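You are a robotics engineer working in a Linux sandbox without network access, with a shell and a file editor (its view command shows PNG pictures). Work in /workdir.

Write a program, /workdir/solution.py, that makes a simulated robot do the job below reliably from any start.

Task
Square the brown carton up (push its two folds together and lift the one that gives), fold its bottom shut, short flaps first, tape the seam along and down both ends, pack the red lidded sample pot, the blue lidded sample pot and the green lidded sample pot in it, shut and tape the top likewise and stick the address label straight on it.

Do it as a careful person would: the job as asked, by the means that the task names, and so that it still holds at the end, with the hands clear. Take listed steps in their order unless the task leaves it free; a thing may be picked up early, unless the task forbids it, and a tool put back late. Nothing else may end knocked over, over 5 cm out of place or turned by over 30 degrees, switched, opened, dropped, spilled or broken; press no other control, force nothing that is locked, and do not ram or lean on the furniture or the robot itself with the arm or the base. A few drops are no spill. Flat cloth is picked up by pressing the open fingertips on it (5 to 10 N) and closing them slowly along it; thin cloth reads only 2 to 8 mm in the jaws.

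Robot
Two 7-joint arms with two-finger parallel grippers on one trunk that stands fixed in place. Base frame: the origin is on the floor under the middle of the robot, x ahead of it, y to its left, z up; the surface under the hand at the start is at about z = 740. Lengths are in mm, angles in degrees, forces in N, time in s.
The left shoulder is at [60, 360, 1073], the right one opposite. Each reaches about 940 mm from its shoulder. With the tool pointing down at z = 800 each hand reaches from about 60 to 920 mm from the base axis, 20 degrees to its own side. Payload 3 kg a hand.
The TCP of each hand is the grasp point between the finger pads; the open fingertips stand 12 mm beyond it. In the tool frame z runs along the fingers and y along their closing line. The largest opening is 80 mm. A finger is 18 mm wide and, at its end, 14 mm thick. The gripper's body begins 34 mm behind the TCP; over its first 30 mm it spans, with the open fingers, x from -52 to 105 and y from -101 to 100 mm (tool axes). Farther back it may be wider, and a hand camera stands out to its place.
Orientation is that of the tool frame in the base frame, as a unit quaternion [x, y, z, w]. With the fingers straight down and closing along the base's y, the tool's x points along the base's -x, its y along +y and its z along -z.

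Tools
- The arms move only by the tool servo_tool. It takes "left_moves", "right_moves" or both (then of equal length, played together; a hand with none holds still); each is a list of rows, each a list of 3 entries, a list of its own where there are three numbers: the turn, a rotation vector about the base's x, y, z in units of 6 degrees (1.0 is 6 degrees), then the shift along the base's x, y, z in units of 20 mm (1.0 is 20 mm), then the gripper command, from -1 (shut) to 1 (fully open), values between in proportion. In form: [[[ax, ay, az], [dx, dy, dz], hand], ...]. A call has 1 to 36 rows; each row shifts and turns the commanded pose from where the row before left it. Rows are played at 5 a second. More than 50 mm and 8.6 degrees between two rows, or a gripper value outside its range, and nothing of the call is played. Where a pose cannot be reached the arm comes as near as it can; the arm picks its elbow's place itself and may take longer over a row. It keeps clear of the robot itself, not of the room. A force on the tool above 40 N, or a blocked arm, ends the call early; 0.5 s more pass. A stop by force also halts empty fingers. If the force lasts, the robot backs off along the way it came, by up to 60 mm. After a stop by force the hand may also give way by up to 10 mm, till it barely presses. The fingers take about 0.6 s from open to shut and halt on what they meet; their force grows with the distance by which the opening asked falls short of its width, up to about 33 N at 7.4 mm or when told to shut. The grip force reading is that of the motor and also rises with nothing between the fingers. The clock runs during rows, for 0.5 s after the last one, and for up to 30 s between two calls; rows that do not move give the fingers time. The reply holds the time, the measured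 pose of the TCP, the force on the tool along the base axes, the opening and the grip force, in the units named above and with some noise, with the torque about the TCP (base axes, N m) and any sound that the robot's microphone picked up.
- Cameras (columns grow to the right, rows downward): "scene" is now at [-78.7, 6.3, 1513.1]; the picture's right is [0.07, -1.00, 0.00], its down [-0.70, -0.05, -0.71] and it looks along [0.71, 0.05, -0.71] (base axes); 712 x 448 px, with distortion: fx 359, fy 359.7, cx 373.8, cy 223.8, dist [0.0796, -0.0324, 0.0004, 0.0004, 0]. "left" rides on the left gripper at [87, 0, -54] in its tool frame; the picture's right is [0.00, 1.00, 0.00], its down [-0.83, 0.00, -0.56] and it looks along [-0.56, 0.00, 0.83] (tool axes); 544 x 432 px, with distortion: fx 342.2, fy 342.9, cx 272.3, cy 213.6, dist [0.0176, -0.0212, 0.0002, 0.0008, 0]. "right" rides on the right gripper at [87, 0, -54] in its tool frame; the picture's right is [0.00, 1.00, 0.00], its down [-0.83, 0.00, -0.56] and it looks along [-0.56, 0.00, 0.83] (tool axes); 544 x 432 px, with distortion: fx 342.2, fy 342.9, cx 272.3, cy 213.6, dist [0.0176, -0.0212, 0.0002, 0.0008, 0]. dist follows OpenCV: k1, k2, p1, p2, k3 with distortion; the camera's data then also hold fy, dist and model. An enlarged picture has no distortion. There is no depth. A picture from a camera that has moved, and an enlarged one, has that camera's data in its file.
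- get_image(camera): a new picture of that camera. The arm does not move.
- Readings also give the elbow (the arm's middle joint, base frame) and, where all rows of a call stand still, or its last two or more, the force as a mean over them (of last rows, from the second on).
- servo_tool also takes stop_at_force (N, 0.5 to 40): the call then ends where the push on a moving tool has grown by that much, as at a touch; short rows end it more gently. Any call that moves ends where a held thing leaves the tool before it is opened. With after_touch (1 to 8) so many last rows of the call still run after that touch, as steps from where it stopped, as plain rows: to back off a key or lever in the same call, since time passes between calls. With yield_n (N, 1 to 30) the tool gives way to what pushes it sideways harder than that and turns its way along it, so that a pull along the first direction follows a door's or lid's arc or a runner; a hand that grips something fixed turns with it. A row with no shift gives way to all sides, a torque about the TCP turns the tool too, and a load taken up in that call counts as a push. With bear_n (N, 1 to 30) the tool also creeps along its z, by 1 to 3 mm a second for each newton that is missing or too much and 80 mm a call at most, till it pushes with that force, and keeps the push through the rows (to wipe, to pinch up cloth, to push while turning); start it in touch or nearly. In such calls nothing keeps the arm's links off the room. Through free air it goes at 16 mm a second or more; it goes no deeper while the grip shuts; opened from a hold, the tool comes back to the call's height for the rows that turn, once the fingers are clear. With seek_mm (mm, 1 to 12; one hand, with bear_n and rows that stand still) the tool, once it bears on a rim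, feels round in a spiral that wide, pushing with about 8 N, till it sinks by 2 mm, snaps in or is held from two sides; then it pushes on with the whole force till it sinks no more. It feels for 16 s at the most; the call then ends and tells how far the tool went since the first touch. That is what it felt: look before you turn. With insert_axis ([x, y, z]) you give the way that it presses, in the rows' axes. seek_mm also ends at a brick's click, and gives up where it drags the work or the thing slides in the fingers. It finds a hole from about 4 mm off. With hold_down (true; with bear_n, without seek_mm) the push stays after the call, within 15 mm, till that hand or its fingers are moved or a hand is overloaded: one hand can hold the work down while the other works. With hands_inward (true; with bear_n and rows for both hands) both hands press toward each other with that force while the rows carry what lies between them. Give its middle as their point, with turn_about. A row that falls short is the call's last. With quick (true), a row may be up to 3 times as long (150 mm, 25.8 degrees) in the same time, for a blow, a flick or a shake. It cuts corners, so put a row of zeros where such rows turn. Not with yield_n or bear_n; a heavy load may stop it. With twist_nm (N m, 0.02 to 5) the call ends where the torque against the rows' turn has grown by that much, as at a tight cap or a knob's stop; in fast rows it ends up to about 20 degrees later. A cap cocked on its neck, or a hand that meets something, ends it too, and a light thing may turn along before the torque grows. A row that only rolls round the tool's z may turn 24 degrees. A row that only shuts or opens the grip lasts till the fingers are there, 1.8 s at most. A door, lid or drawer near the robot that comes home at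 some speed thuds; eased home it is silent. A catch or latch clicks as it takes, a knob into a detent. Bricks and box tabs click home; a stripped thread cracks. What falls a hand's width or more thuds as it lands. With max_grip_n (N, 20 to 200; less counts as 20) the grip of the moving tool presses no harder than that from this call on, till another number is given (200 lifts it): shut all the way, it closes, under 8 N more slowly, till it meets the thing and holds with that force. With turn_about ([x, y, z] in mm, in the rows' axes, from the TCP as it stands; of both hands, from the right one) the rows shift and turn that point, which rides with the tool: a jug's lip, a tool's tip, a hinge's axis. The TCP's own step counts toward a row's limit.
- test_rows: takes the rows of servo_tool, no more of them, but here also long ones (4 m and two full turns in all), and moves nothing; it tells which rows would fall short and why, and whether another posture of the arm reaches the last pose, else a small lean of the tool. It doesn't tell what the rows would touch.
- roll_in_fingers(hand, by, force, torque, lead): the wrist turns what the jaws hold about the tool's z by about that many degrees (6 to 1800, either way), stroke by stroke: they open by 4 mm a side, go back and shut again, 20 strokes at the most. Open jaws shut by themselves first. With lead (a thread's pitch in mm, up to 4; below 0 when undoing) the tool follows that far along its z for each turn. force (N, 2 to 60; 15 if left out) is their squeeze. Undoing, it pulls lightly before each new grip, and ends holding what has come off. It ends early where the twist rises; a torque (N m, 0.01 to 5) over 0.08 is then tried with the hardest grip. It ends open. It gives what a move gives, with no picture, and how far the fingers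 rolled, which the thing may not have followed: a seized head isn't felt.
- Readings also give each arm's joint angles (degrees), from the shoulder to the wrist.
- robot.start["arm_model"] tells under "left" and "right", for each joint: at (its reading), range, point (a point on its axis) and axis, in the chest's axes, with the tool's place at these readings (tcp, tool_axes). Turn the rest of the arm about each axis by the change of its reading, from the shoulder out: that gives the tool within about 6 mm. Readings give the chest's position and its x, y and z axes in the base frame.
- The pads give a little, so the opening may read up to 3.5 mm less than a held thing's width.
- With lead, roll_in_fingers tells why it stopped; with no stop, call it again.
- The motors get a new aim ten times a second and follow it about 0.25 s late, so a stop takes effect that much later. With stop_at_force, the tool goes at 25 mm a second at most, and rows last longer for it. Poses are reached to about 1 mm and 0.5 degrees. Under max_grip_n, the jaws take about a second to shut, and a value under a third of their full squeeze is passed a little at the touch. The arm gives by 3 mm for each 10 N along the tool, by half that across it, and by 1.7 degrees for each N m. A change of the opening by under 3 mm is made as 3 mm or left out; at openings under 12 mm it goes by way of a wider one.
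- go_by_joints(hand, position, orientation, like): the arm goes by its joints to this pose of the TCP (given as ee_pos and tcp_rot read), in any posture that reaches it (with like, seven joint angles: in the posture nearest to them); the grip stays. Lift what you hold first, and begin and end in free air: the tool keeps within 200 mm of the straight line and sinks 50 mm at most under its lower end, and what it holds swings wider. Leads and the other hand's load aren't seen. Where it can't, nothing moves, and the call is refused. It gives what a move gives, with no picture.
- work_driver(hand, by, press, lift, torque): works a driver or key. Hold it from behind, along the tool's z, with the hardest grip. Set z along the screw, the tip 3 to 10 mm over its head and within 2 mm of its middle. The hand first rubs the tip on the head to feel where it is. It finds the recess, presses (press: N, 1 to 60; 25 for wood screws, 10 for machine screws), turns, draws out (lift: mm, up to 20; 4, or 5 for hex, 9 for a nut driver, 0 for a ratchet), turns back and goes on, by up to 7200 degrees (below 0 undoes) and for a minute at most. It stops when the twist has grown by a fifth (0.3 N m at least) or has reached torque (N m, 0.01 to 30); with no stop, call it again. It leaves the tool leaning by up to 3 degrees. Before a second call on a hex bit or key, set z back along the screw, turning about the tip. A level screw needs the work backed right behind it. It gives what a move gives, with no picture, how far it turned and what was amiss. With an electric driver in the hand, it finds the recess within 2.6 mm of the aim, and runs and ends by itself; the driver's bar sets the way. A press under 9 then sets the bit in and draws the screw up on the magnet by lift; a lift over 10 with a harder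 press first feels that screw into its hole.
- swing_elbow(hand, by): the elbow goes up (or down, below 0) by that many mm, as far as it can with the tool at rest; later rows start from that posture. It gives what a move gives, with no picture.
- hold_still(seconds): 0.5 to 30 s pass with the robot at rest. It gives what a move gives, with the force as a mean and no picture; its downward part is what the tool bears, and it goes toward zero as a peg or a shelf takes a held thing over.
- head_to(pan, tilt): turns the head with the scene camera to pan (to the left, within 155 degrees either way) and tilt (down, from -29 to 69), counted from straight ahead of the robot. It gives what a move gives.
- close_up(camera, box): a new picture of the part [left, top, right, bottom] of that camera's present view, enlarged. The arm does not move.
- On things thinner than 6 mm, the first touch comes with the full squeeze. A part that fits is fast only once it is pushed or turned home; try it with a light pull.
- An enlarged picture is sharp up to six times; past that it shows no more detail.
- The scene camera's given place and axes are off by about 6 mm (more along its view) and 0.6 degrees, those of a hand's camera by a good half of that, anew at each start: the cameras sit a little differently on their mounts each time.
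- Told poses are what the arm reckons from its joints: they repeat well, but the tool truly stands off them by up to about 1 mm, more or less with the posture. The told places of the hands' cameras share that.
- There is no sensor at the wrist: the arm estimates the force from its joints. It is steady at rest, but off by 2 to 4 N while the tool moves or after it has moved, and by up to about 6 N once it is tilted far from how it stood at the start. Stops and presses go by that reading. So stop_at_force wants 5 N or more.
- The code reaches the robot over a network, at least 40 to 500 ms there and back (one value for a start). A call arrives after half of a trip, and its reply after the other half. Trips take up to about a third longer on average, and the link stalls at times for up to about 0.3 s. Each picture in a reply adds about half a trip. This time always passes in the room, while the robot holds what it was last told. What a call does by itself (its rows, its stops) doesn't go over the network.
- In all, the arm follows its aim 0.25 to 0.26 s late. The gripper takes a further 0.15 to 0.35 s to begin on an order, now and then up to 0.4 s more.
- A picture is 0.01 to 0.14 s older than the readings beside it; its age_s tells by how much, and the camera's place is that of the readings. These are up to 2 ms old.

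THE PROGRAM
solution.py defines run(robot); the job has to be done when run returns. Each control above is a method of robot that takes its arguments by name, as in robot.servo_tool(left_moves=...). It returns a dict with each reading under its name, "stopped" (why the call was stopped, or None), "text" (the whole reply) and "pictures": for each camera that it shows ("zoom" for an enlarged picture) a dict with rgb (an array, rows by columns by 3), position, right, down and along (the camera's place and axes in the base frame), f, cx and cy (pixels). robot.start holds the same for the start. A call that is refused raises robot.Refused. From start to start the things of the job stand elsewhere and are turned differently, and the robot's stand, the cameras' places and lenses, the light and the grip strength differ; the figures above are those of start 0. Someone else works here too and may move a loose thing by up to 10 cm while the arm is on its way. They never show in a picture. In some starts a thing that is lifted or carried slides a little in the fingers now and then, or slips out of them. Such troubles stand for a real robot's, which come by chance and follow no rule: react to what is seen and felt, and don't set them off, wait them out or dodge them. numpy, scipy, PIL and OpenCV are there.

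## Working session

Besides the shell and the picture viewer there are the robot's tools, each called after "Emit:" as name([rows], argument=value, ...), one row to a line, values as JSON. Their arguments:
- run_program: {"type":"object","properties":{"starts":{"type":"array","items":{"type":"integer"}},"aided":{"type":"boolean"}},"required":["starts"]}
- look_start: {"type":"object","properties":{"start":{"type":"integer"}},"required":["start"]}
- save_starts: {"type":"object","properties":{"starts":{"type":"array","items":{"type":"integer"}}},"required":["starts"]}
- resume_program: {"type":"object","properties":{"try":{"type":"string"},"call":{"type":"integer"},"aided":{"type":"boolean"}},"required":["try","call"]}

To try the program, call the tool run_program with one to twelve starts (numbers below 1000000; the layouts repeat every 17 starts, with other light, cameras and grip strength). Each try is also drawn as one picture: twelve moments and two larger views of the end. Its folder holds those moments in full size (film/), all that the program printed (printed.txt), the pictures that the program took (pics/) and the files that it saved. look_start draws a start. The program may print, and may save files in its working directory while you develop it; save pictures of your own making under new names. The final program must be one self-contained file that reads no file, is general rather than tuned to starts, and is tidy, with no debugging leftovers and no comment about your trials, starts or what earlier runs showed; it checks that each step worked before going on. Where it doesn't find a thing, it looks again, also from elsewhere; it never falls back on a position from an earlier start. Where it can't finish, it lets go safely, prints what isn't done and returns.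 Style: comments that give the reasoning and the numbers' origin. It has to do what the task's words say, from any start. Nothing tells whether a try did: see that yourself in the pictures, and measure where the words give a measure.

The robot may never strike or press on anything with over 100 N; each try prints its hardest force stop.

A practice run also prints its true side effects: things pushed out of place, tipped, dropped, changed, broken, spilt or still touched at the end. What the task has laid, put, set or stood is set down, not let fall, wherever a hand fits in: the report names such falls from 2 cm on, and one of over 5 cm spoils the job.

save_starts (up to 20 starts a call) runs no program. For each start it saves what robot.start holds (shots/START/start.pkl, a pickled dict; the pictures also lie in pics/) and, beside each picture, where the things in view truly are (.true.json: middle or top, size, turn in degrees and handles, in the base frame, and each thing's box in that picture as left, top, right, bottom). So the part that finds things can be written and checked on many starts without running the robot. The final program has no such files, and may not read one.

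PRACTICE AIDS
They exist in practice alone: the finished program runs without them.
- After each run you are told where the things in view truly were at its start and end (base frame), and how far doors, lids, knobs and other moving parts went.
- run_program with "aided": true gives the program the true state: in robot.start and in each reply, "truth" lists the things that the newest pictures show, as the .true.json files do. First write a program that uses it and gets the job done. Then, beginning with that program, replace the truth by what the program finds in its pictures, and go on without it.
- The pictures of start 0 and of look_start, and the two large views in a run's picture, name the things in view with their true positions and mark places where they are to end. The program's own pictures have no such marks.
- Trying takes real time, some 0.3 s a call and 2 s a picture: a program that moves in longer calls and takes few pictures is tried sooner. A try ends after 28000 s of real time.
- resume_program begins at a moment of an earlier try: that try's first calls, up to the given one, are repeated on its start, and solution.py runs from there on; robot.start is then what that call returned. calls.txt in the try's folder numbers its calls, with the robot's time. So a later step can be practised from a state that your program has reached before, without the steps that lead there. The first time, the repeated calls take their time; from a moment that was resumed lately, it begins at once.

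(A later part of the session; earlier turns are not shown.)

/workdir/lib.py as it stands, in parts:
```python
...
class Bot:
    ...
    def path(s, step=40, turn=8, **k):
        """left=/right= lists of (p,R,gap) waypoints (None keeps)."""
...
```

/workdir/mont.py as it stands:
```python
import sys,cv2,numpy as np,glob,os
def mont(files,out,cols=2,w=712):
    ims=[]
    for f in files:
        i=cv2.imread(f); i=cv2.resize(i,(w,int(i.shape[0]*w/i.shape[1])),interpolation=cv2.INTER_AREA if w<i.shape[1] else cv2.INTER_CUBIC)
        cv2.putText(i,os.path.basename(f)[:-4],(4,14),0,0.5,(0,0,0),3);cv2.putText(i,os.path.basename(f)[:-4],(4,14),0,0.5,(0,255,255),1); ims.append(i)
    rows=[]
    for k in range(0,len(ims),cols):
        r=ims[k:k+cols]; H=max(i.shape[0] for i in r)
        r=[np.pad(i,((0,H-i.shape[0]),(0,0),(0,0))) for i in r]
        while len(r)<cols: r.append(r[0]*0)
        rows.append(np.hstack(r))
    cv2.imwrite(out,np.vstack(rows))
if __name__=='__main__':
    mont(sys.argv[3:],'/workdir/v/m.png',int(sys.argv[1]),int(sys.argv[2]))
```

View /workdir/v/m1.png

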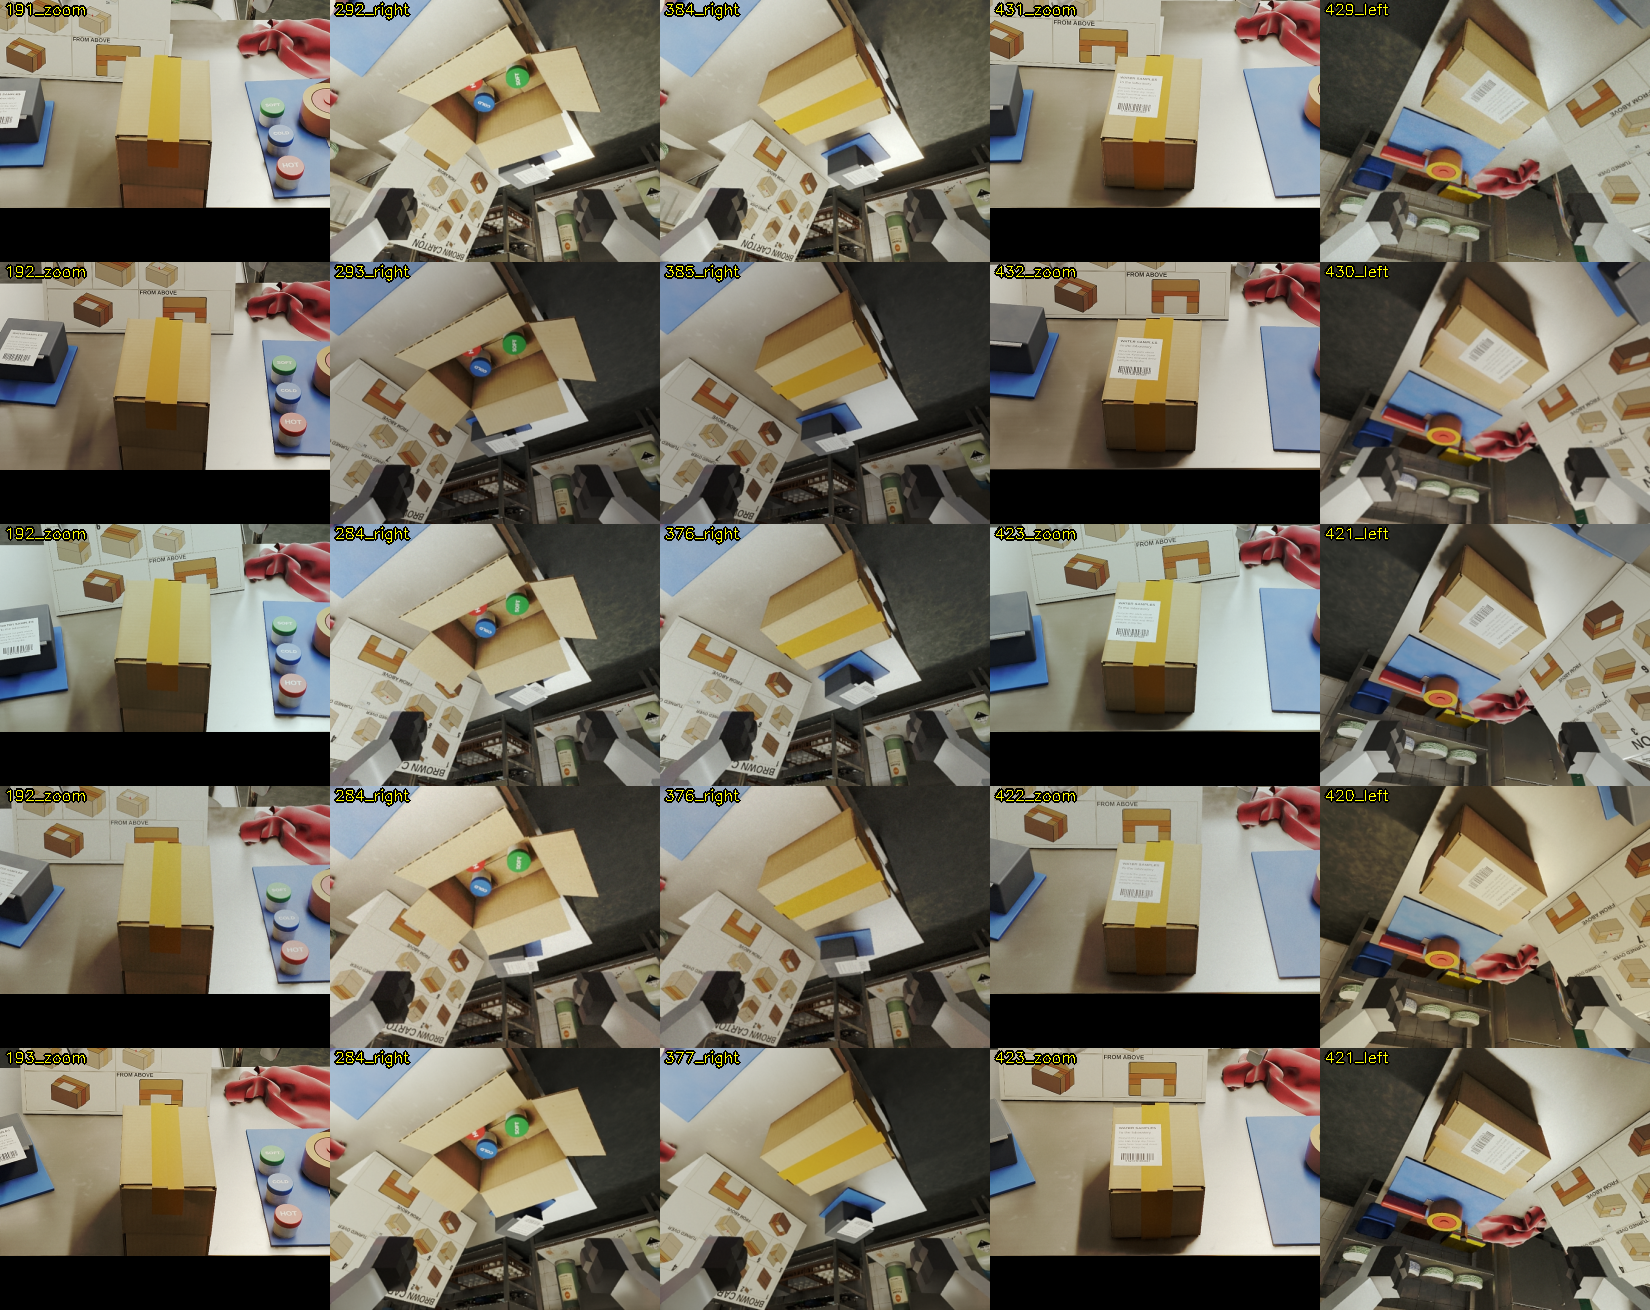

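View /workdir/v/m2.png

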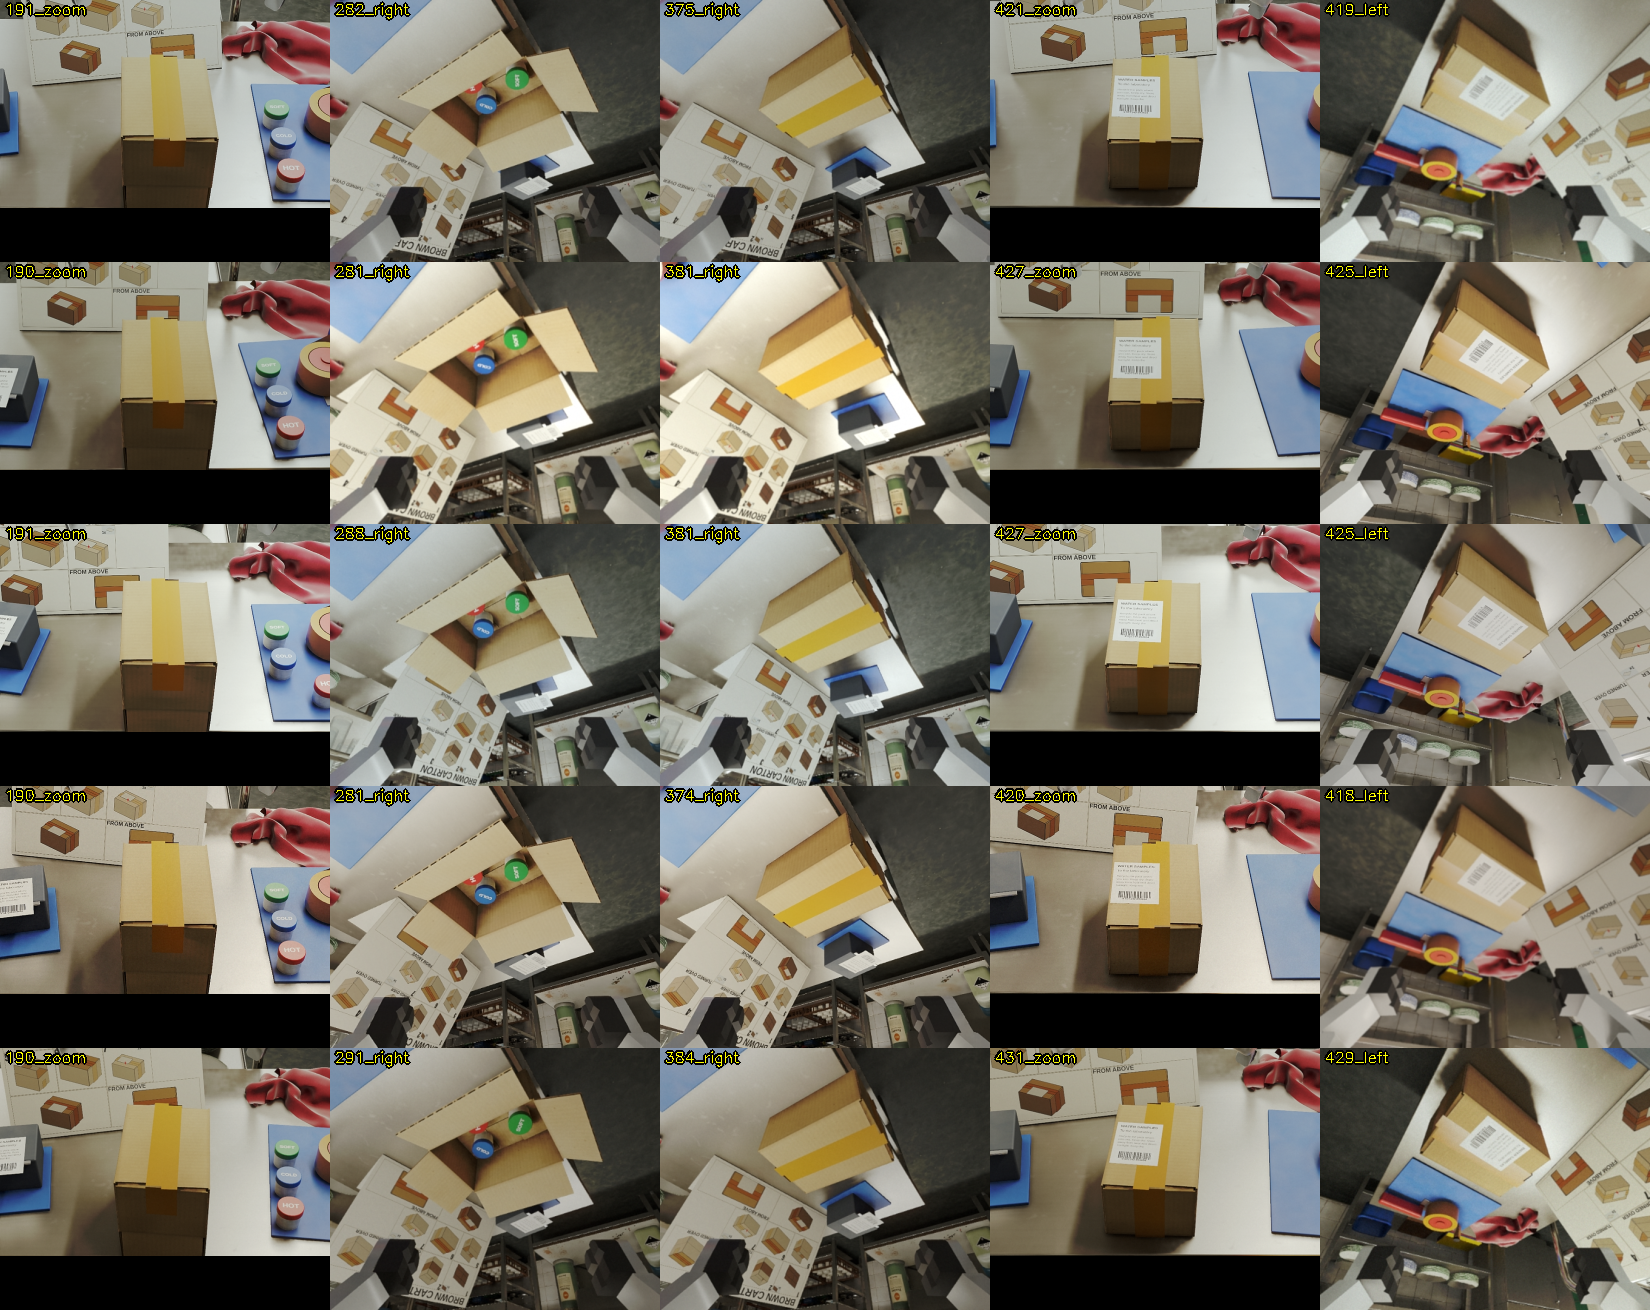

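Emit:
run_program(starts=[155,156,157,158,159,160,161])

```text
start 155: the program ran to its end; ended at 911 s after 375 calls; force stops 0; side effects: none; picture: runs/158_start155/film.png
truly, at the start (base frame, mm): brown carton middle [674.0, 77.0, 742.0], turned -83.0 degrees; red lidded sample pot middle [582.0, -216.0, 770.0], turned -93.0 degrees; brown carton inside top [624.0, 71.0, 813.0], turned -83.0 degrees; blue lidded sample pot middle [662.0, -220.0, 770.0], turned -93.0 degrees; green lidded sample pot middle [741.0, -224.0, 770.0], turned -93.0 degrees; address label middle [712.0, 337.0, 823.0], turned -101.0 degrees; brown carton right bottom flap middle [607.0, -102.0, 744.0], turned to -0.0 degrees (shut 90.0, open 0.0); brown carton back bottom flap middle [600.0, -73.0, 751.0], turned to 0.0 degrees (shut 90.0, open 0.0); red tape gun middle [694.0, -347.0, 777.0], turned -3.0 degrees; sample board middle [703.0, -308.0, 744.0], turned -93.0 degrees; brown carton right wall middle [694.0, -92.0, 744.0], turned to 2.0 degrees (shut 90.0, open 0.0); brown carton back wall middle [690.0, -62.0, 751.0], turned to 178.0 degrees (shut 90.0, open 0.0); brown carton left bottom flap middle [583.0, 97.0, 748.0], turned to 0.0 degrees (shut 90.0, open 0.0); label feeder middle [745.0, 331.0, 785.0], turned -101.0 degrees; brown carton front bottom flap middle [583.0, 66.0, 742.0], turned to 0.0 degrees (shut 90.0, open 0.0); brown carton left wall middle [670.0, 107.0, 748.0], turned to 2.0 degrees (shut 90.0, open 0.0)
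truly, at the end (base frame, mm): brown carton middle [657.0, -65.0, 797.0], turned 176.0 degrees; address label middle [660.0, 36.0, 855.0], turned -94.0 degrees; red tape gun middle [688.0, -346.0, 777.0], turned -3.0 degrees; label feeder middle [744.0, 331.0, 785.0], turned -101.0 degrees; sample board middle [702.0, -308.0, 744.0], turned -93.0 degrees; label board middle [729.0, 334.0, 744.0], turned -101.0 degrees; brown carton front top flap middle [659.0, -29.0, 853.0], turned to 90.1 degrees (shut 90.0, open 0.0); brown carton right top flap middle [593.0, 13.0, 849.0], turned to 89.9 degrees (shut 90.0, open 0.0); brown carton back top flap middle [658.0, 43.0, 853.0], turned to 90.2 degrees (shut 90.0, open 0.0); brown carton back wall middle [661.0, 79.0, 797.0], turned to 92.8 degrees (shut 90.0, open 0.0); brown carton left top flap middle [725.0, 1.0, 849.0], turned to 89.9 degrees (shut 90.0, open 0.0); brown carton right wall middle [557.0, 14.0, 797.0], turned to 87.2 degrees (shut 90.0, open 0.0)
truly, parts that move: brown carton right bottom flap turns from 90 (shut) to 0 (open) degrees: -0 at the start, -0 to 172 on the way, 89.7 at the end; brown carton back bottom flap turns from 90 (shut) to 0 (open) degrees: 0 at the start, 0 to 90.4 on the way, 90 at the end; brown carton right wall turns from 90 (shut) to 0 (open) degrees: 2 at the start, 2 to 135 on the way, 87.2 at the end; brown carton back wall turns from 90 (shut) to 0 (open) degrees: 178 at the start, 45 to 178 on the way, 92.8 at the end; brown carton left bottom flap turns from 90 (shut) to 0 (open) degrees: 0 at the start, 0 to 172 on the way, 89.7 at the end; brown carton front bottom flap turns from 90 (shut) to 0 (open) degrees: 0 at the start, -0.3 to 90.4 on the way, 90 at the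 end; brown carton left wall turns from 90 (shut) to 0 (open) degrees: 2 at the start, 2 to 135 on the way, 87.2 at the end; brown carton left top flap turns from 90 (shut) to 0 (open) degrees: 0 at the start, -106.4 to 136.7 on the way, 89.9 at the end
The tape lies within 1 mm of the seam.
The tape lies within 0 mm of the seam.
The label lies 0 degrees off the line of the carton.
Done.

start 156: the program ran to its end; ended at 906 s after 381 calls; force stops 0; side effects: none; picture: runs/158_start156/film.png
truly, at the start (base frame, mm): brown carton middle [703.0, 80.0, 742.0], turned -97.0 degrees; red lidded sample pot middle [573.0, -248.0, 769.0], turned -90.0 degrees; brown carton inside top [654.0, 86.0, 813.0], turned -97.0 degrees; blue lidded sample pot middle [653.0, -249.0, 769.0], turned -90.0 degrees; green lidded sample pot middle [733.0, -249.0, 769.0], turned -90.0 degrees; address label middle [633.0, 302.0, 823.0], turned -87.0 degrees; red tape gun middle [691.0, -373.0, 777.0], turned 0.0 degrees; sample board middle [698.0, -334.0, 744.0], turned -90.0 degrees; label feeder middle [666.0, 304.0, 785.0], turned -87.0 degrees; brown carton right wall middle [681.0, -89.0, 744.0], turned to 2.0 degrees (shut 90.0, open 0.0); brown carton right bottom flap middle [594.0, -78.0, 744.0], turned to -0.0 degrees (shut 90.0, open 0.0); brown carton back wall middle [685.0, -59.0, 751.0], turned to 178.0 degrees (shut 90.0, open 0.0); brown carton back bottom flap middle [594.0, -47.0, 751.0], turned to 0.0 degrees (shut 90.0, open 0.0); brown carton right top flap middle [768.0, -100.0, 744.0], turned to -0.0 degrees (shut 90.0, open 0.0); label board middle [650.0, 303.0, 744.0], turned -87.0 degrees; brown carton left bottom flap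 middle [620.0, 121.0, 748.0], turned to 0.0 degrees (shut 90.0, open 0.0)
truly, at the end (base frame, mm): brown carton middle [661.0, -96.0, 797.0], turned 179.0 degrees; address label middle [659.0, 6.0, 855.0], turned -92.0 degrees; label feeder middle [666.0, 304.0, 785.0], turned -87.0 degrees; red tape gun middle [689.0, -373.0, 777.0], turned -1.0 degrees; label board middle [650.0, 303.0, 744.0], turned -87.0 degrees; sample board middle [698.0, -334.0, 744.0], turned -90.0 degrees; brown carton front top flap middle [662.0, -61.0, 853.0], turned to 90.2 degrees (shut 90.0, open 0.0); brown carton right top flap middle [593.0, -22.0, 849.0], turned to 89.9 degrees (shut 90.0, open 0.0); brown carton left top flap middle [726.0, -28.0, 849.0], turned to 89.9 degrees (shut 90.0, open 0.0); brown carton right wall middle [558.0, -22.0, 797.0], turned to 87.3 degrees (shut 90.0, open 0.0); brown carton back top flap middle [657.0, 12.0, 853.0], turned to 90.2 degrees (shut 90.0, open 0.0); brown carton back wall middle [658.0, 47.0, 797.0], turned to 92.7 degrees (shut 90.0, open 0.0)
truly, parts that move: brown carton right wall turns from 90 (shut) to 0 (open) degrees: 2 at the start, 2 to 135 on the way, 87.3 at the end; brown carton right bottom flap turns from 90 (shut) to 0 (open) degrees: -0 at the start, -0 to 172 on the way, 89.7 at the end; brown carton back wall turns from 90 (shut) to 0 (open) degrees: 178 at the start, 45 to 178 on the way, 92.7 at the end; brown carton back bottom flap turns from 90 (shut) to 0 (open) degrees: 0 at the start, 0 to 90.4 on the way, 90 at the end; brown carton right top flap turns from 90 (shut) to 0 (open) degrees: -0 at the start, -114.9 to 136 on the way, 89.9 at the end; brown carton left bottom flap turns from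 90 (shut) to 0 (open) degrees: 0 at the start, 0 to 172 on the way, 89.7 at the end; brown carton front bottom flap turns from 90 (shut) to 0 (open) degrees: 0 at the start, -0.3 to 90.4 on the way, 90 at the end; brown carton left wall turns from 90 (shut) to 0 (open) degrees: 2 at the start, 2 to 135 on the way, 87.3 at the end
The tape lies within 0 mm of the seam.
The tape lies within 1 mm of the seam.
The label lies 1 degrees off the line of the carton.
Done.

start 157: the program ran to its end; ended at 1063 s after 382 calls; force stops 0; side effects: none; picture: runs/158_start157/film.png
truly, at the start (base frame, mm): brown carton middle [710.0, 177.0, 742.0], turned -90.0 degrees; red lidded sample pot middle [577.0, -132.0, 770.0], turned -89.0 degrees; brown carton inside top [660.0, 176.0, 813.0], turned -90.0 degrees; blue lidded sample pot middle [657.0, -130.0, 770.0], turned -89.0 degrees; green lidded sample pot middle [737.0, -129.0, 770.0], turned -89.0 degrees; address label middle [690.0, 437.0, 823.0], turned -89.0 degrees; brown carton left bottom flap middle [622.0, 206.0, 748.0], turned to 0.0 degrees (shut 90.0, open 0.0); brown carton right bottom flap middle [623.0, 6.0, 744.0], turned to -0.0 degrees (shut 90.0, open 0.0); red tape gun middle [698.0, -254.0, 777.0], turned 1.0 degrees; brown carton back bottom flap middle [619.0, 36.0, 751.0], turned to 0.0 degrees (shut 90.0, open 0.0); sample board middle [704.0, -214.0, 744.0], turned -89.0 degrees; brown carton front bottom flap middle [619.0, 176.0, 742.0], turned to 0.0 degrees (shut 90.0, open 0.0); brown carton right wall middle [711.0, 6.0, 744.0], turned to 2.0 degrees (shut 90.0, open 0.0); label feeder middle [723.0, 438.0, 785.0], turned -89.0 degrees; brown carton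 left wall middle [710.0, 207.0, 748.0], turned to 2.0 degrees (shut 90.0, open 0.0); brown carton back wall middle [711.0, 37.0, 751.0], turned to 178.0 degrees (shut 90.0, open 0.0)
truly, at the end (base frame, mm): brown carton middle [646.0, 24.0, 797.0], turned 167.0 degrees; address label middle [660.0, 126.0, 855.0], turned -103.0 degrees; label feeder middle [724.0, 437.0, 785.0], turned -89.0 degrees; red tape gun middle [692.0, -252.0, 777.0], turned 1.0 degrees; brown carton back top flap middle [663.0, 131.0, 853.0], turned to 90.2 degrees (shut 90.0, open 0.0); brown carton right top flap middle [595.0, 111.0, 849.0], turned to 89.9 degrees (shut 90.0, open 0.0); brown carton back wall middle [671.0, 165.0, 797.0], turned to 92.8 degrees (shut 90.0, open 0.0); label board middle [708.0, 437.0, 744.0], turned -89.0 degrees; sample board middle [704.0, -215.0, 744.0], turned -89.0 degrees; brown carton right wall middle [559.0, 117.0, 797.0], turned to 87.2 degrees (shut 90.0, open 0.0); brown carton front top flap middle [654.0, 59.0, 853.0], turned to 90.2 degrees (shut 90.0, open 0.0); brown carton left top flap middle [723.0, 79.0, 849.0], turned to 89.9 degrees (shut 90.0, open 0.0); brown carton right bottom flap middle [595.0, 111.0, 745.0], turned to 89.7 degrees (shut 90.0, open 0.0)
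truly, parts that move: brown carton left bottom flap turns from 90 (shut) to 0 (open) degrees: 0 at the start, 0 to 172 on the way, 89.7 at the end; brown carton right bottom flap turns from 90 (shut) to 0 (open) degrees: -0 at the start, -0 to 172 on the way, 89.7 at the end; brown carton back bottom flap turns from 90 (shut) to 0 (open) degrees: 0 at the start, 0 to 90.4 on the way, 90 at the end; brown carton front bottom flap turns from 90 (shut) to 0 (open) degrees: 0 at the start, -0.1 to 90.4 on the way, 90 at the end; brown carton right wall turns from 90 (shut) to 0 (open) degrees: 2 at the start, 2 to 135 on the way, 87.2 at the end; brown carton left wall turns from 90 (shut) to 0 (open) degrees: 2 at the start, 2 to 135 on the way, 87.2 at the end; brown carton back wall turns from 90 (shut) to 0 (open) degrees: 178 at the start, 45 to 178 on the way, 92.8 at the end; brown carton left top flap turns from 90 (shut) to 0 (open) degrees: 0 at the start, -102.8 to 136.3 on the way, 89.9 at the end
The tape lies within 0 mm of the seam.
Trying again: stopped in row 5 (left hand): the arm was blocked (arm near the other arm); the commanded pose is now the measured one.
The tape lies within 0 mm of the seam.
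The label lies 0 degrees off the line of the carton.
Done.

start 158: the program ran to its end; ended at 980 s after 374 calls; force stops 0; side effects: none; picture: runs/158_start158/film.png
truly, at the start (base frame, mm): brown carton middle [716.0, 56.0, 742.0], turned -89.0 degrees; red lidded sample pot middle [574.0, -235.0, 770.0], turned -88.0 degrees; brown carton inside top [667.0, 55.0, 813.0], turned -89.0 degrees; blue lidded sample pot middle [653.0, -232.0, 770.0], turned -88.0 degrees; green lidded sample pot middle [733.0, -229.0, 770.0], turned -88.0 degrees; address label middle [649.0, 270.0, 823.0], turned -73.0 degrees; label feeder middle [681.0, 279.0, 785.0], turned -73.0 degrees; label board middle [665.0, 275.0, 744.0], turned -73.0 degrees; red tape gun middle [696.0, -355.0, 777.0], turned 2.0 degrees; sample board middle [702.0, -315.0, 744.0], turned -88.0 degrees; brown carton right bottom flap middle [631.0, -116.0, 744.0], turned to -0.0 degrees (shut 90.0, open 0.0); brown carton left bottom flap middle [629.0, 84.0, 748.0], turned to 0.0 degrees (shut 90.0, open 0.0); brown carton back bottom flap middle [627.0, -86.0, 751.0], turned to 0.0 degrees (shut 90.0, open 0.0); brown carton front bottom flap middle [625.0, 54.0, 742.0], turned to 0.0 degrees (shut 90.0, open 0.0); brown carton left wall middle [716.0, 86.0, 748.0], turned to 2.0 degrees (shut 90.0, open 0.0); brown carton right wall middle [719.0, -115.0, 744.0], turned to 2.0 degrees (shut 90.0, open 0.0)
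truly, at the end (base frame, mm): brown carton middle [658.0, -92.0, 797.0], turned 178.0 degrees; address label middle [657.0, 7.0, 855.0], turned -93.0 degrees; label feeder middle [680.0, 279.0, 785.0], turned -73.0 degrees; red tape gun middle [690.0, -359.0, 777.0], turned 2.0 degrees; sample board middle [702.0, -316.0, 744.0], turned -88.0 degrees; label board middle [665.0, 275.0, 744.0], turned -73.0 degrees; brown carton front top flap middle [660.0, -56.0, 853.0], turned to 90.2 degrees (shut 90.0, open 0.0); brown carton right top flap middle [592.0, -16.0, 849.0], turned to 90.0 degrees (shut 90.0, open 0.0); brown carton left top flap middle [724.0, -24.0, 849.0], turned to 90.0 degrees (shut 90.0, open 0.0); brown carton right wall middle [556.0, -16.0, 797.0], turned to 87.2 degrees (shut 90.0, open 0.0); brown carton back top flap middle [656.0, 16.0, 853.0], turned to 90.3 degrees (shut 90.0, open 0.0); brown carton back wall middle [658.0, 52.0, 797.0], turned to 92.8 degrees (shut 90.0, open 0.0)
truly, parts that move: brown carton right bottom flap turns from 90 (shut) to 0 (open) degrees: -0 at the start, -0 to 172 on the way, 89.7 at the end; brown carton left bottom flap turns from 90 (shut) to 0 (open) degrees: 0 at the start, 0 to 172 on the way, 89.7 at the end; brown carton back bottom flap turns from 90 (shut) to 0 (open) degrees: 0 at the start, 0 to 90.4 on the way, 90 at the end; brown carton front bottom flap turns from 90 (shut) to 0 (open) degrees: 0 at the start, -0.3 to 90.4 on the way, 90 at the end; brown carton left wall turns from 90 (shut) to 0 (open) degrees: 2 at the start, 2 to 135 on the way, 87.2 at the end; brown carton right wall turns from 90 (shut) to 0 (open) degrees: 2 at the start, 2 to 135 on the way, 87.2 at the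 end; brown carton back wall turns from 90 (shut) to 0 (open) degrees: 178 at the start, 45 to 178 on the way, 92.8 at the end; brown carton left top flap turns from 90 (shut) to 0 (open) degrees: 0 at the start, -107.2 to 138.4 on the way, 90 at the end
The tape lies within 1 mm of the seam.
The tape lies within 1 mm of the seam.
The label lies 0 degrees off the line of the carton.
Done.

start 159: the program ran to its end; ended at 735 s after 312 calls; force stops 0; side effects: none; picture: runs/158_start159/film.png
truly, at the start (base frame, mm): brown carton middle [690.0, 52.0, 742.0], turned -93.0 degrees; red lidded sample pot middle [574.0, -245.0, 770.0], turned -87.0 degrees; brown carton inside top [641.0, 54.0, 813.0], turned -93.0 degrees; blue lidded sample pot middle [654.0, -240.0, 770.0], turned -87.0 degrees; green lidded sample pot middle [734.0, -236.0, 770.0], turned -87.0 degrees; address label middle [723.0, 316.0, 823.0], turned -128.0 degrees; brown carton left bottom flap middle [605.0, 86.0, 748.0], turned to 0.0 degrees (shut 90.0, open 0.0); label feeder middle [749.0, 296.0, 785.0], turned -128.0 degrees; brown carton front bottom flap middle [599.0, 56.0, 742.0], turned to 0.0 degrees (shut 90.0, open 0.0); brown carton left wall middle [692.0, 82.0, 748.0], turned to 2.0 degrees (shut 90.0, open 0.0); label board middle [737.0, 306.0, 744.0], turned -128.0 degrees; brown carton left top flap middle [779.0, 78.0, 748.0], turned to 0.0 degrees (shut 90.0, open 0.0); brown carton front top flap middle [782.0, 48.0, 742.0], turned to 0.0 degrees (shut 90.0, open 0.0); brown carton back bottom flap middle [593.0, -83.0, 751.0], turned to 0.0 degrees (shut 90.0, open 0.0); brown carton back wall middle [684.0, -88.0, 751.0], turned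 to 178.0 degrees (shut 90.0, open 0.0); brown carton right bottom flap middle [595.0, -114.0, 744.0], turned to -0.0 degrees (shut 90.0, open 0.0)
truly, at the end (base frame, mm): brown carton middle [605.0, -92.0, 797.0], turned 177.0 degrees; red lidded sample pot middle [641.0, -59.0, 769.0], turned -107.0 degrees; brown carton inside top [609.0, -20.0, 748.0], turned 177.0 degrees; blue lidded sample pot middle [607.0, -328.0, 770.0], turned -83.0 degrees; green lidded sample pot middle [734.0, -235.0, 770.0], turned -87.0 degrees; address label middle [723.0, 316.0, 823.0], turned -128.0 degrees; brown carton front top flap middle [603.0, -124.0, 869.0], turned to -63.8 degrees (shut 90.0, open 0.0); red tape gun middle [696.0, -362.0, 777.0], turned 3.0 degrees; label feeder middle [749.0, 296.0, 785.0], turned -128.0 degrees; sample board middle [705.0, -322.0, 744.0], turned -87.0 degrees; brown carton back top flap middle [608.0, 84.0, 869.0], turned to -62.6 degrees (shut 90.0, open 0.0); label board middle [737.0, 306.0, 744.0], turned -128.0 degrees; brown carton right top flap middle [475.0, -14.0, 869.0], turned to -55.3 degrees (shut 90.0, open 0.0); brown carton left top flap middle [736.0, -26.0, 870.0], turned to -54.0 degrees (shut 90.0, open 0.0); brown carton right wall middle [504.0, -14.0, 797.0], turned to 87.3 degrees (shut 90.0, open 0.0); brown carton back wall middle [607.0, 52.0, 797.0], turned to 92.7 degrees (shut 90.0, open 0.0)
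truly, parts that move: brown carton left bottom flap turns from 90 (shut) to 0 (open) degrees: 0 at the start, 0 to 172 on the way, 89.8 at the end; brown carton front bottom flap turns from 90 (shut) to 0 (open) degrees: 0 at the start, -0.3 to 90.4 on the way, 90.2 at the end; brown carton left wall turns from 90 (shut) to 0 (open) degrees: 2 at the start, 2 to 135 on the way, 87.3 at the end; brown carton left top flap turns from 90 (shut) to 0 (open) degrees: 0 at the start, -108.3 to 0 on the way, -54 at the end; brown carton front top flap turns from 90 (shut) to 0 (open) degrees: 0 at the start, -125.3 to 6.8 on the way, -63.8 at the end; brown carton back bottom flap turns from 90 (shut) to 0 (open) degrees: 0 at the start, 0 to 90.4 on the way, 90.1 at the end; brown carton back wall turns from 90 (shut) to 0 (open) degrees: 178 at the start, 45 to 178 on the way, 92.7 at the end; brown carton right bottom flap turns from 90 (shut) to 0 (open) degrees: -0 at the start, -0 to 172 on the way, 89.9 at the end
The tape lies within 0 mm of the seam.
Trying again: the blue pot does not stay in its place.
Trying again: the blue pot does not stay in its place.
Stopped, as the blue pot does not stay in its place. Not done: pack the pots; fold the short top flaps; shut and tape the top; lay the label on; press the label down; push the carton back from the edge; leave the tape gun in its place.

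start 160: the program ran to its end; ended at 936 s after 375 calls; force stops 0; side effects: none; picture: runs/158_start160/film.png
truly, at the start (base frame, mm): brown carton middle [726.0, 122.0, 742.0], turned -110.0 degrees; red lidded sample pot middle [592.0, -167.0, 770.0], turned -96.0 degrees; brown carton inside top [680.0, 138.0, 813.0], turned -110.0 degrees; blue lidded sample pot middle [672.0, -175.0, 770.0], turned -96.0 degrees; green lidded sample pot middle [751.0, -182.0, 770.0], turned -96.0 degrees; address label middle [698.0, 365.0, 823.0], turned -72.0 degrees; red tape gun middle [698.0, -302.0, 777.0], turned -5.0 degrees; sample board middle [708.0, -263.0, 744.0], turned -96.0 degrees; brown carton right wall middle [669.0, -39.0, 744.0], turned to 2.0 degrees (shut 90.0, open 0.0); brown carton right bottom flap middle [587.0, -9.0, 744.0], turned to -0.0 degrees (shut 90.0, open 0.0); brown carton back wall middle [680.0, -10.0, 751.0], turned to 178.0 degrees (shut 90.0, open 0.0); label feeder middle [729.0, 375.0, 785.0], turned -72.0 degrees; brown carton right top flap middle [752.0, -68.0, 744.0], turned to -0.0 degrees (shut 90.0, open 0.0); brown carton back bottom flap middle [593.0, 21.0, 751.0], turned to 0.0 degrees (shut 90.0, open 0.0); brown carton back top flap middle [766.0, -40.0, 751.0], turned to 0.0 degrees (shut 90.0, open 0.0); label board middle [714.0, 370.0, 744.0], turned -72.0 degrees
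truly, at the end (base frame, mm): brown carton middle [648.0, -15.0, 797.0], turned 169.0 degrees; address label middle [663.0, 87.0, 855.0], turned -101.0 degrees; label feeder middle [729.0, 375.0, 785.0], turned -72.0 degrees; red tape gun middle [697.0, -304.0, 777.0], turned -6.0 degrees; label board middle [714.0, 370.0, 744.0], turned -72.0 degrees; sample board middle [709.0, -264.0, 745.0], turned -96.0 degrees; brown carton back top flap middle [661.0, 93.0, 853.0], turned to 90.2 degrees (shut 90.0, open 0.0); brown carton right top flap middle [593.0, 70.0, 849.0], turned to 89.9 degrees (shut 90.0, open 0.0); brown carton back wall middle [668.0, 128.0, 797.0], turned to 92.8 degrees (shut 90.0, open 0.0); brown carton right wall middle [558.0, 76.0, 797.0], turned to 87.2 degrees (shut 90.0, open 0.0); brown carton front top flap middle [654.0, 20.0, 853.0], turned to 90.2 degrees (shut 90.0, open 0.0); brown carton left top flap middle [723.0, 43.0, 849.0], turned to 89.9 degrees (shut 90.0, open 0.0)
truly, parts that move: brown carton right wall turns from 90 (shut) to 0 (open) degrees: 2 at the start, 2 to 135 on the way, 87.2 at the end; brown carton right bottom flap turns from 90 (shut) to 0 (open) degrees: -0 at the start, -0 to 172 on the way, 89.7 at the end; brown carton back wall turns from 90 (shut) to 0 (open) degrees: 178 at the start, 45 to 178 on the way, 92.8 at the end; brown carton right top flap turns from 90 (shut) to 0 (open) degrees: -0 at the start, -110.5 to 137.4 on the way, 89.9 at the end; brown carton back bottom flap turns from 90 (shut) to 0 (open) degrees: 0 at the start, 0 to 90.4 on the way, 90 at the end; brown carton back top flap turns from 90 (shut) to 0 (open) degrees: 0 at the start, -124.3 to 90.4 on the way, 90.2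 at the end; brown carton left bottom flap turns from 90 (shut) to 0 (open) degrees: 0 at the start, 0 to 172 on the way, 89.7 at the end; brown carton front bottom flap turns from 90 (shut) to 0 (open) degrees: 0 at the start, -0.4 to 90.4 on the way, 90 at the end
The tape lies within 1 mm of the seam.
The tape lies within 0 mm of the seam.
The label lies 0 degrees off the line of the carton.
Done.

start 161: the program ran to its end; ended at 895 s after 383 calls; force stops 0; side effects: none; picture: runs/158_start161/film.png
truly, at the start (base frame, mm): brown carton middle [674.0, 63.0, 742.0], turned -93.0 degrees; red lidded sample pot middle [583.0, -229.0, 770.0], turned -91.0 degrees; brown carton inside top [625.0, 65.0, 813.0], turned -93.0 degrees; blue lidded sample pot middle [663.0, -230.0, 770.0], turned -91.0 degrees; green lidded sample pot middle [743.0, -231.0, 770.0], turned -91.0 degrees; address label middle [691.0, 291.0, 823.0], turned -55.0 degrees; label feeder middle [718.0, 310.0, 785.0], turned -55.0 degrees; label board middle [705.0, 300.0, 744.0], turned -55.0 degrees; brown carton left bottom flap middle [588.0, 97.0, 748.0], turned to 0.0 degrees (shut 90.0, open 0.0); brown carton left wall middle [676.0, 93.0, 748.0], turned to 2.0 degrees (shut 90.0, open 0.0); brown carton front bottom flap middle [583.0, 67.0, 742.0], turned to 0.0 degrees (shut 90.0, open 0.0); brown carton left top flap middle [763.0, 89.0, 748.0], turned to 0.0 degrees (shut 90.0, open 0.0); red tape gun middle [700.0, -355.0, 777.0], turned -1.0 degrees; sample board middle [707.0, -316.0, 744.0], turned -91.0 degrees; brown carton right bottom flap middle [579.0, -103.0, 744.0], turned to -0.0 degrees (shut 90.0, open 0.0); brown carton front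 top flap middle [766.0, 59.0, 742.0], turned to 0.0 degrees (shut 90.0, open 0.0)
truly, at the end (base frame, mm): brown carton middle [658.0, -77.0, 797.0], turned 177.0 degrees; address label middle [658.0, 26.0, 855.0], turned -93.0 degrees; label feeder middle [718.0, 310.0, 785.0], turned -55.0 degrees; red tape gun middle [697.0, -358.0, 777.0], turned -1.0 degrees; sample board middle [707.0, -316.0, 744.0], turned -91.0 degrees; label board middle [705.0, 300.0, 744.0], turned -55.0 degrees; brown carton front top flap middle [660.0, -41.0, 853.0], turned to 90.2 degrees (shut 90.0, open 0.0); brown carton right top flap middle [592.0, 0.0, 849.0], turned to 89.9 degrees (shut 90.0, open 0.0); brown carton back top flap middle [657.0, 31.0, 853.0], turned to 90.2 degrees (shut 90.0, open 0.0); brown carton left top flap middle [725.0, -10.0, 849.0], turned to 89.9 degrees (shut 90.0, open 0.0); brown carton back wall middle [659.0, 67.0, 797.0], turned to 92.8 degrees (shut 90.0, open 0.0); brown carton right wall middle [557.0, 0.0, 797.0], turned to 87.2 degrees (shut 90.0, open 0.0)
truly, parts that move: brown carton left bottom flap turns from 90 (shut) to 0 (open) degrees: 0 at the start, 0 to 172 on the way, 89.7 at the end; brown carton left wall turns from 90 (shut) to 0 (open) degrees: 2 at the start, 2 to 135 on the way, 87.2 at the end; brown carton front bottom flap turns from 90 (shut) to 0 (open) degrees: 0 at the start, -0.3 to 90.4 on the way, 90 at the end; brown carton left top flap turns from 90 (shut) to 0 (open) degrees: 0 at the start, -106.3 to 136.8 on the way, 89.9 at the end; brown carton right bottom flap turns from 90 (shut) to 0 (open) degrees: -0 at the start, -0 to 172 on the way, 89.7 at the end; brown carton front top flap turns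 from 90 (shut) to 0 (open) degrees: 0 at the start, -124.2 to 90.3 on the way, 90.2 at the end; brown carton right wall turns from 90 (shut) to 0 (open) degrees: 2 at the start, 2 to 135 on the way, 87.2 at the end; brown carton back bottom flap turns from 90 (shut) to 0 (open) degrees: 0 at the start, 0 to 90.4 on the way, 90 at the end
The tape lies within 1 mm of the seam.
The tape lies within 0 mm of the seam.
The label lies 0 degrees off the line of the carton.
Done.
```

```bash
cd /workdir && ls runs/158_start159/pics/*.png | xargs -n1 basename | awk -F_ '$1>=236' | tr '\n' ' '; python3 - <<'E'
import glob,os
from mont import mont
P=[p for p in sorted(glob.glob('runs/158_start159/pics/*.png')) if int(os.path.basename(p)[:3])>=248][:12]
mont(P,'v/m.png',4,420)
E
```

```text
237_zoom.png 245_right.png 247_right.png 251_right.png 252_zoom.png 254_right.png 257_right.png 258_zoom.png 260_right.png 264_right.png 265_zoom.png 267_right.png 271_right.png 272_zoom.png 276_left.png 277_right.png 278_zoom.png 280_left.png 281_right.png 282_zoom.png 283_left.png 284_right.png 285_zoom.png 290_right.png 293_right.png 294_zoom.png 296_right.png 299_right.png 300_zoom.png 303_right.png 306_right.png 307_zoom.png 309_right.png 313_right.png 314_zoom.png 318_left.png 319_right.png 320_zoom.png 322_left.png 323_right.png 324_zoom.png 325_left.png 326_right.png 327_zoom.png 331_right.png 335_right.png 336_zoom.png 338_right.png 341_right.png 342_zoom.png 344_right.png 347_right.png 348_zoom.png 351_right.png 355_right.png 356_zoom.png 
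```

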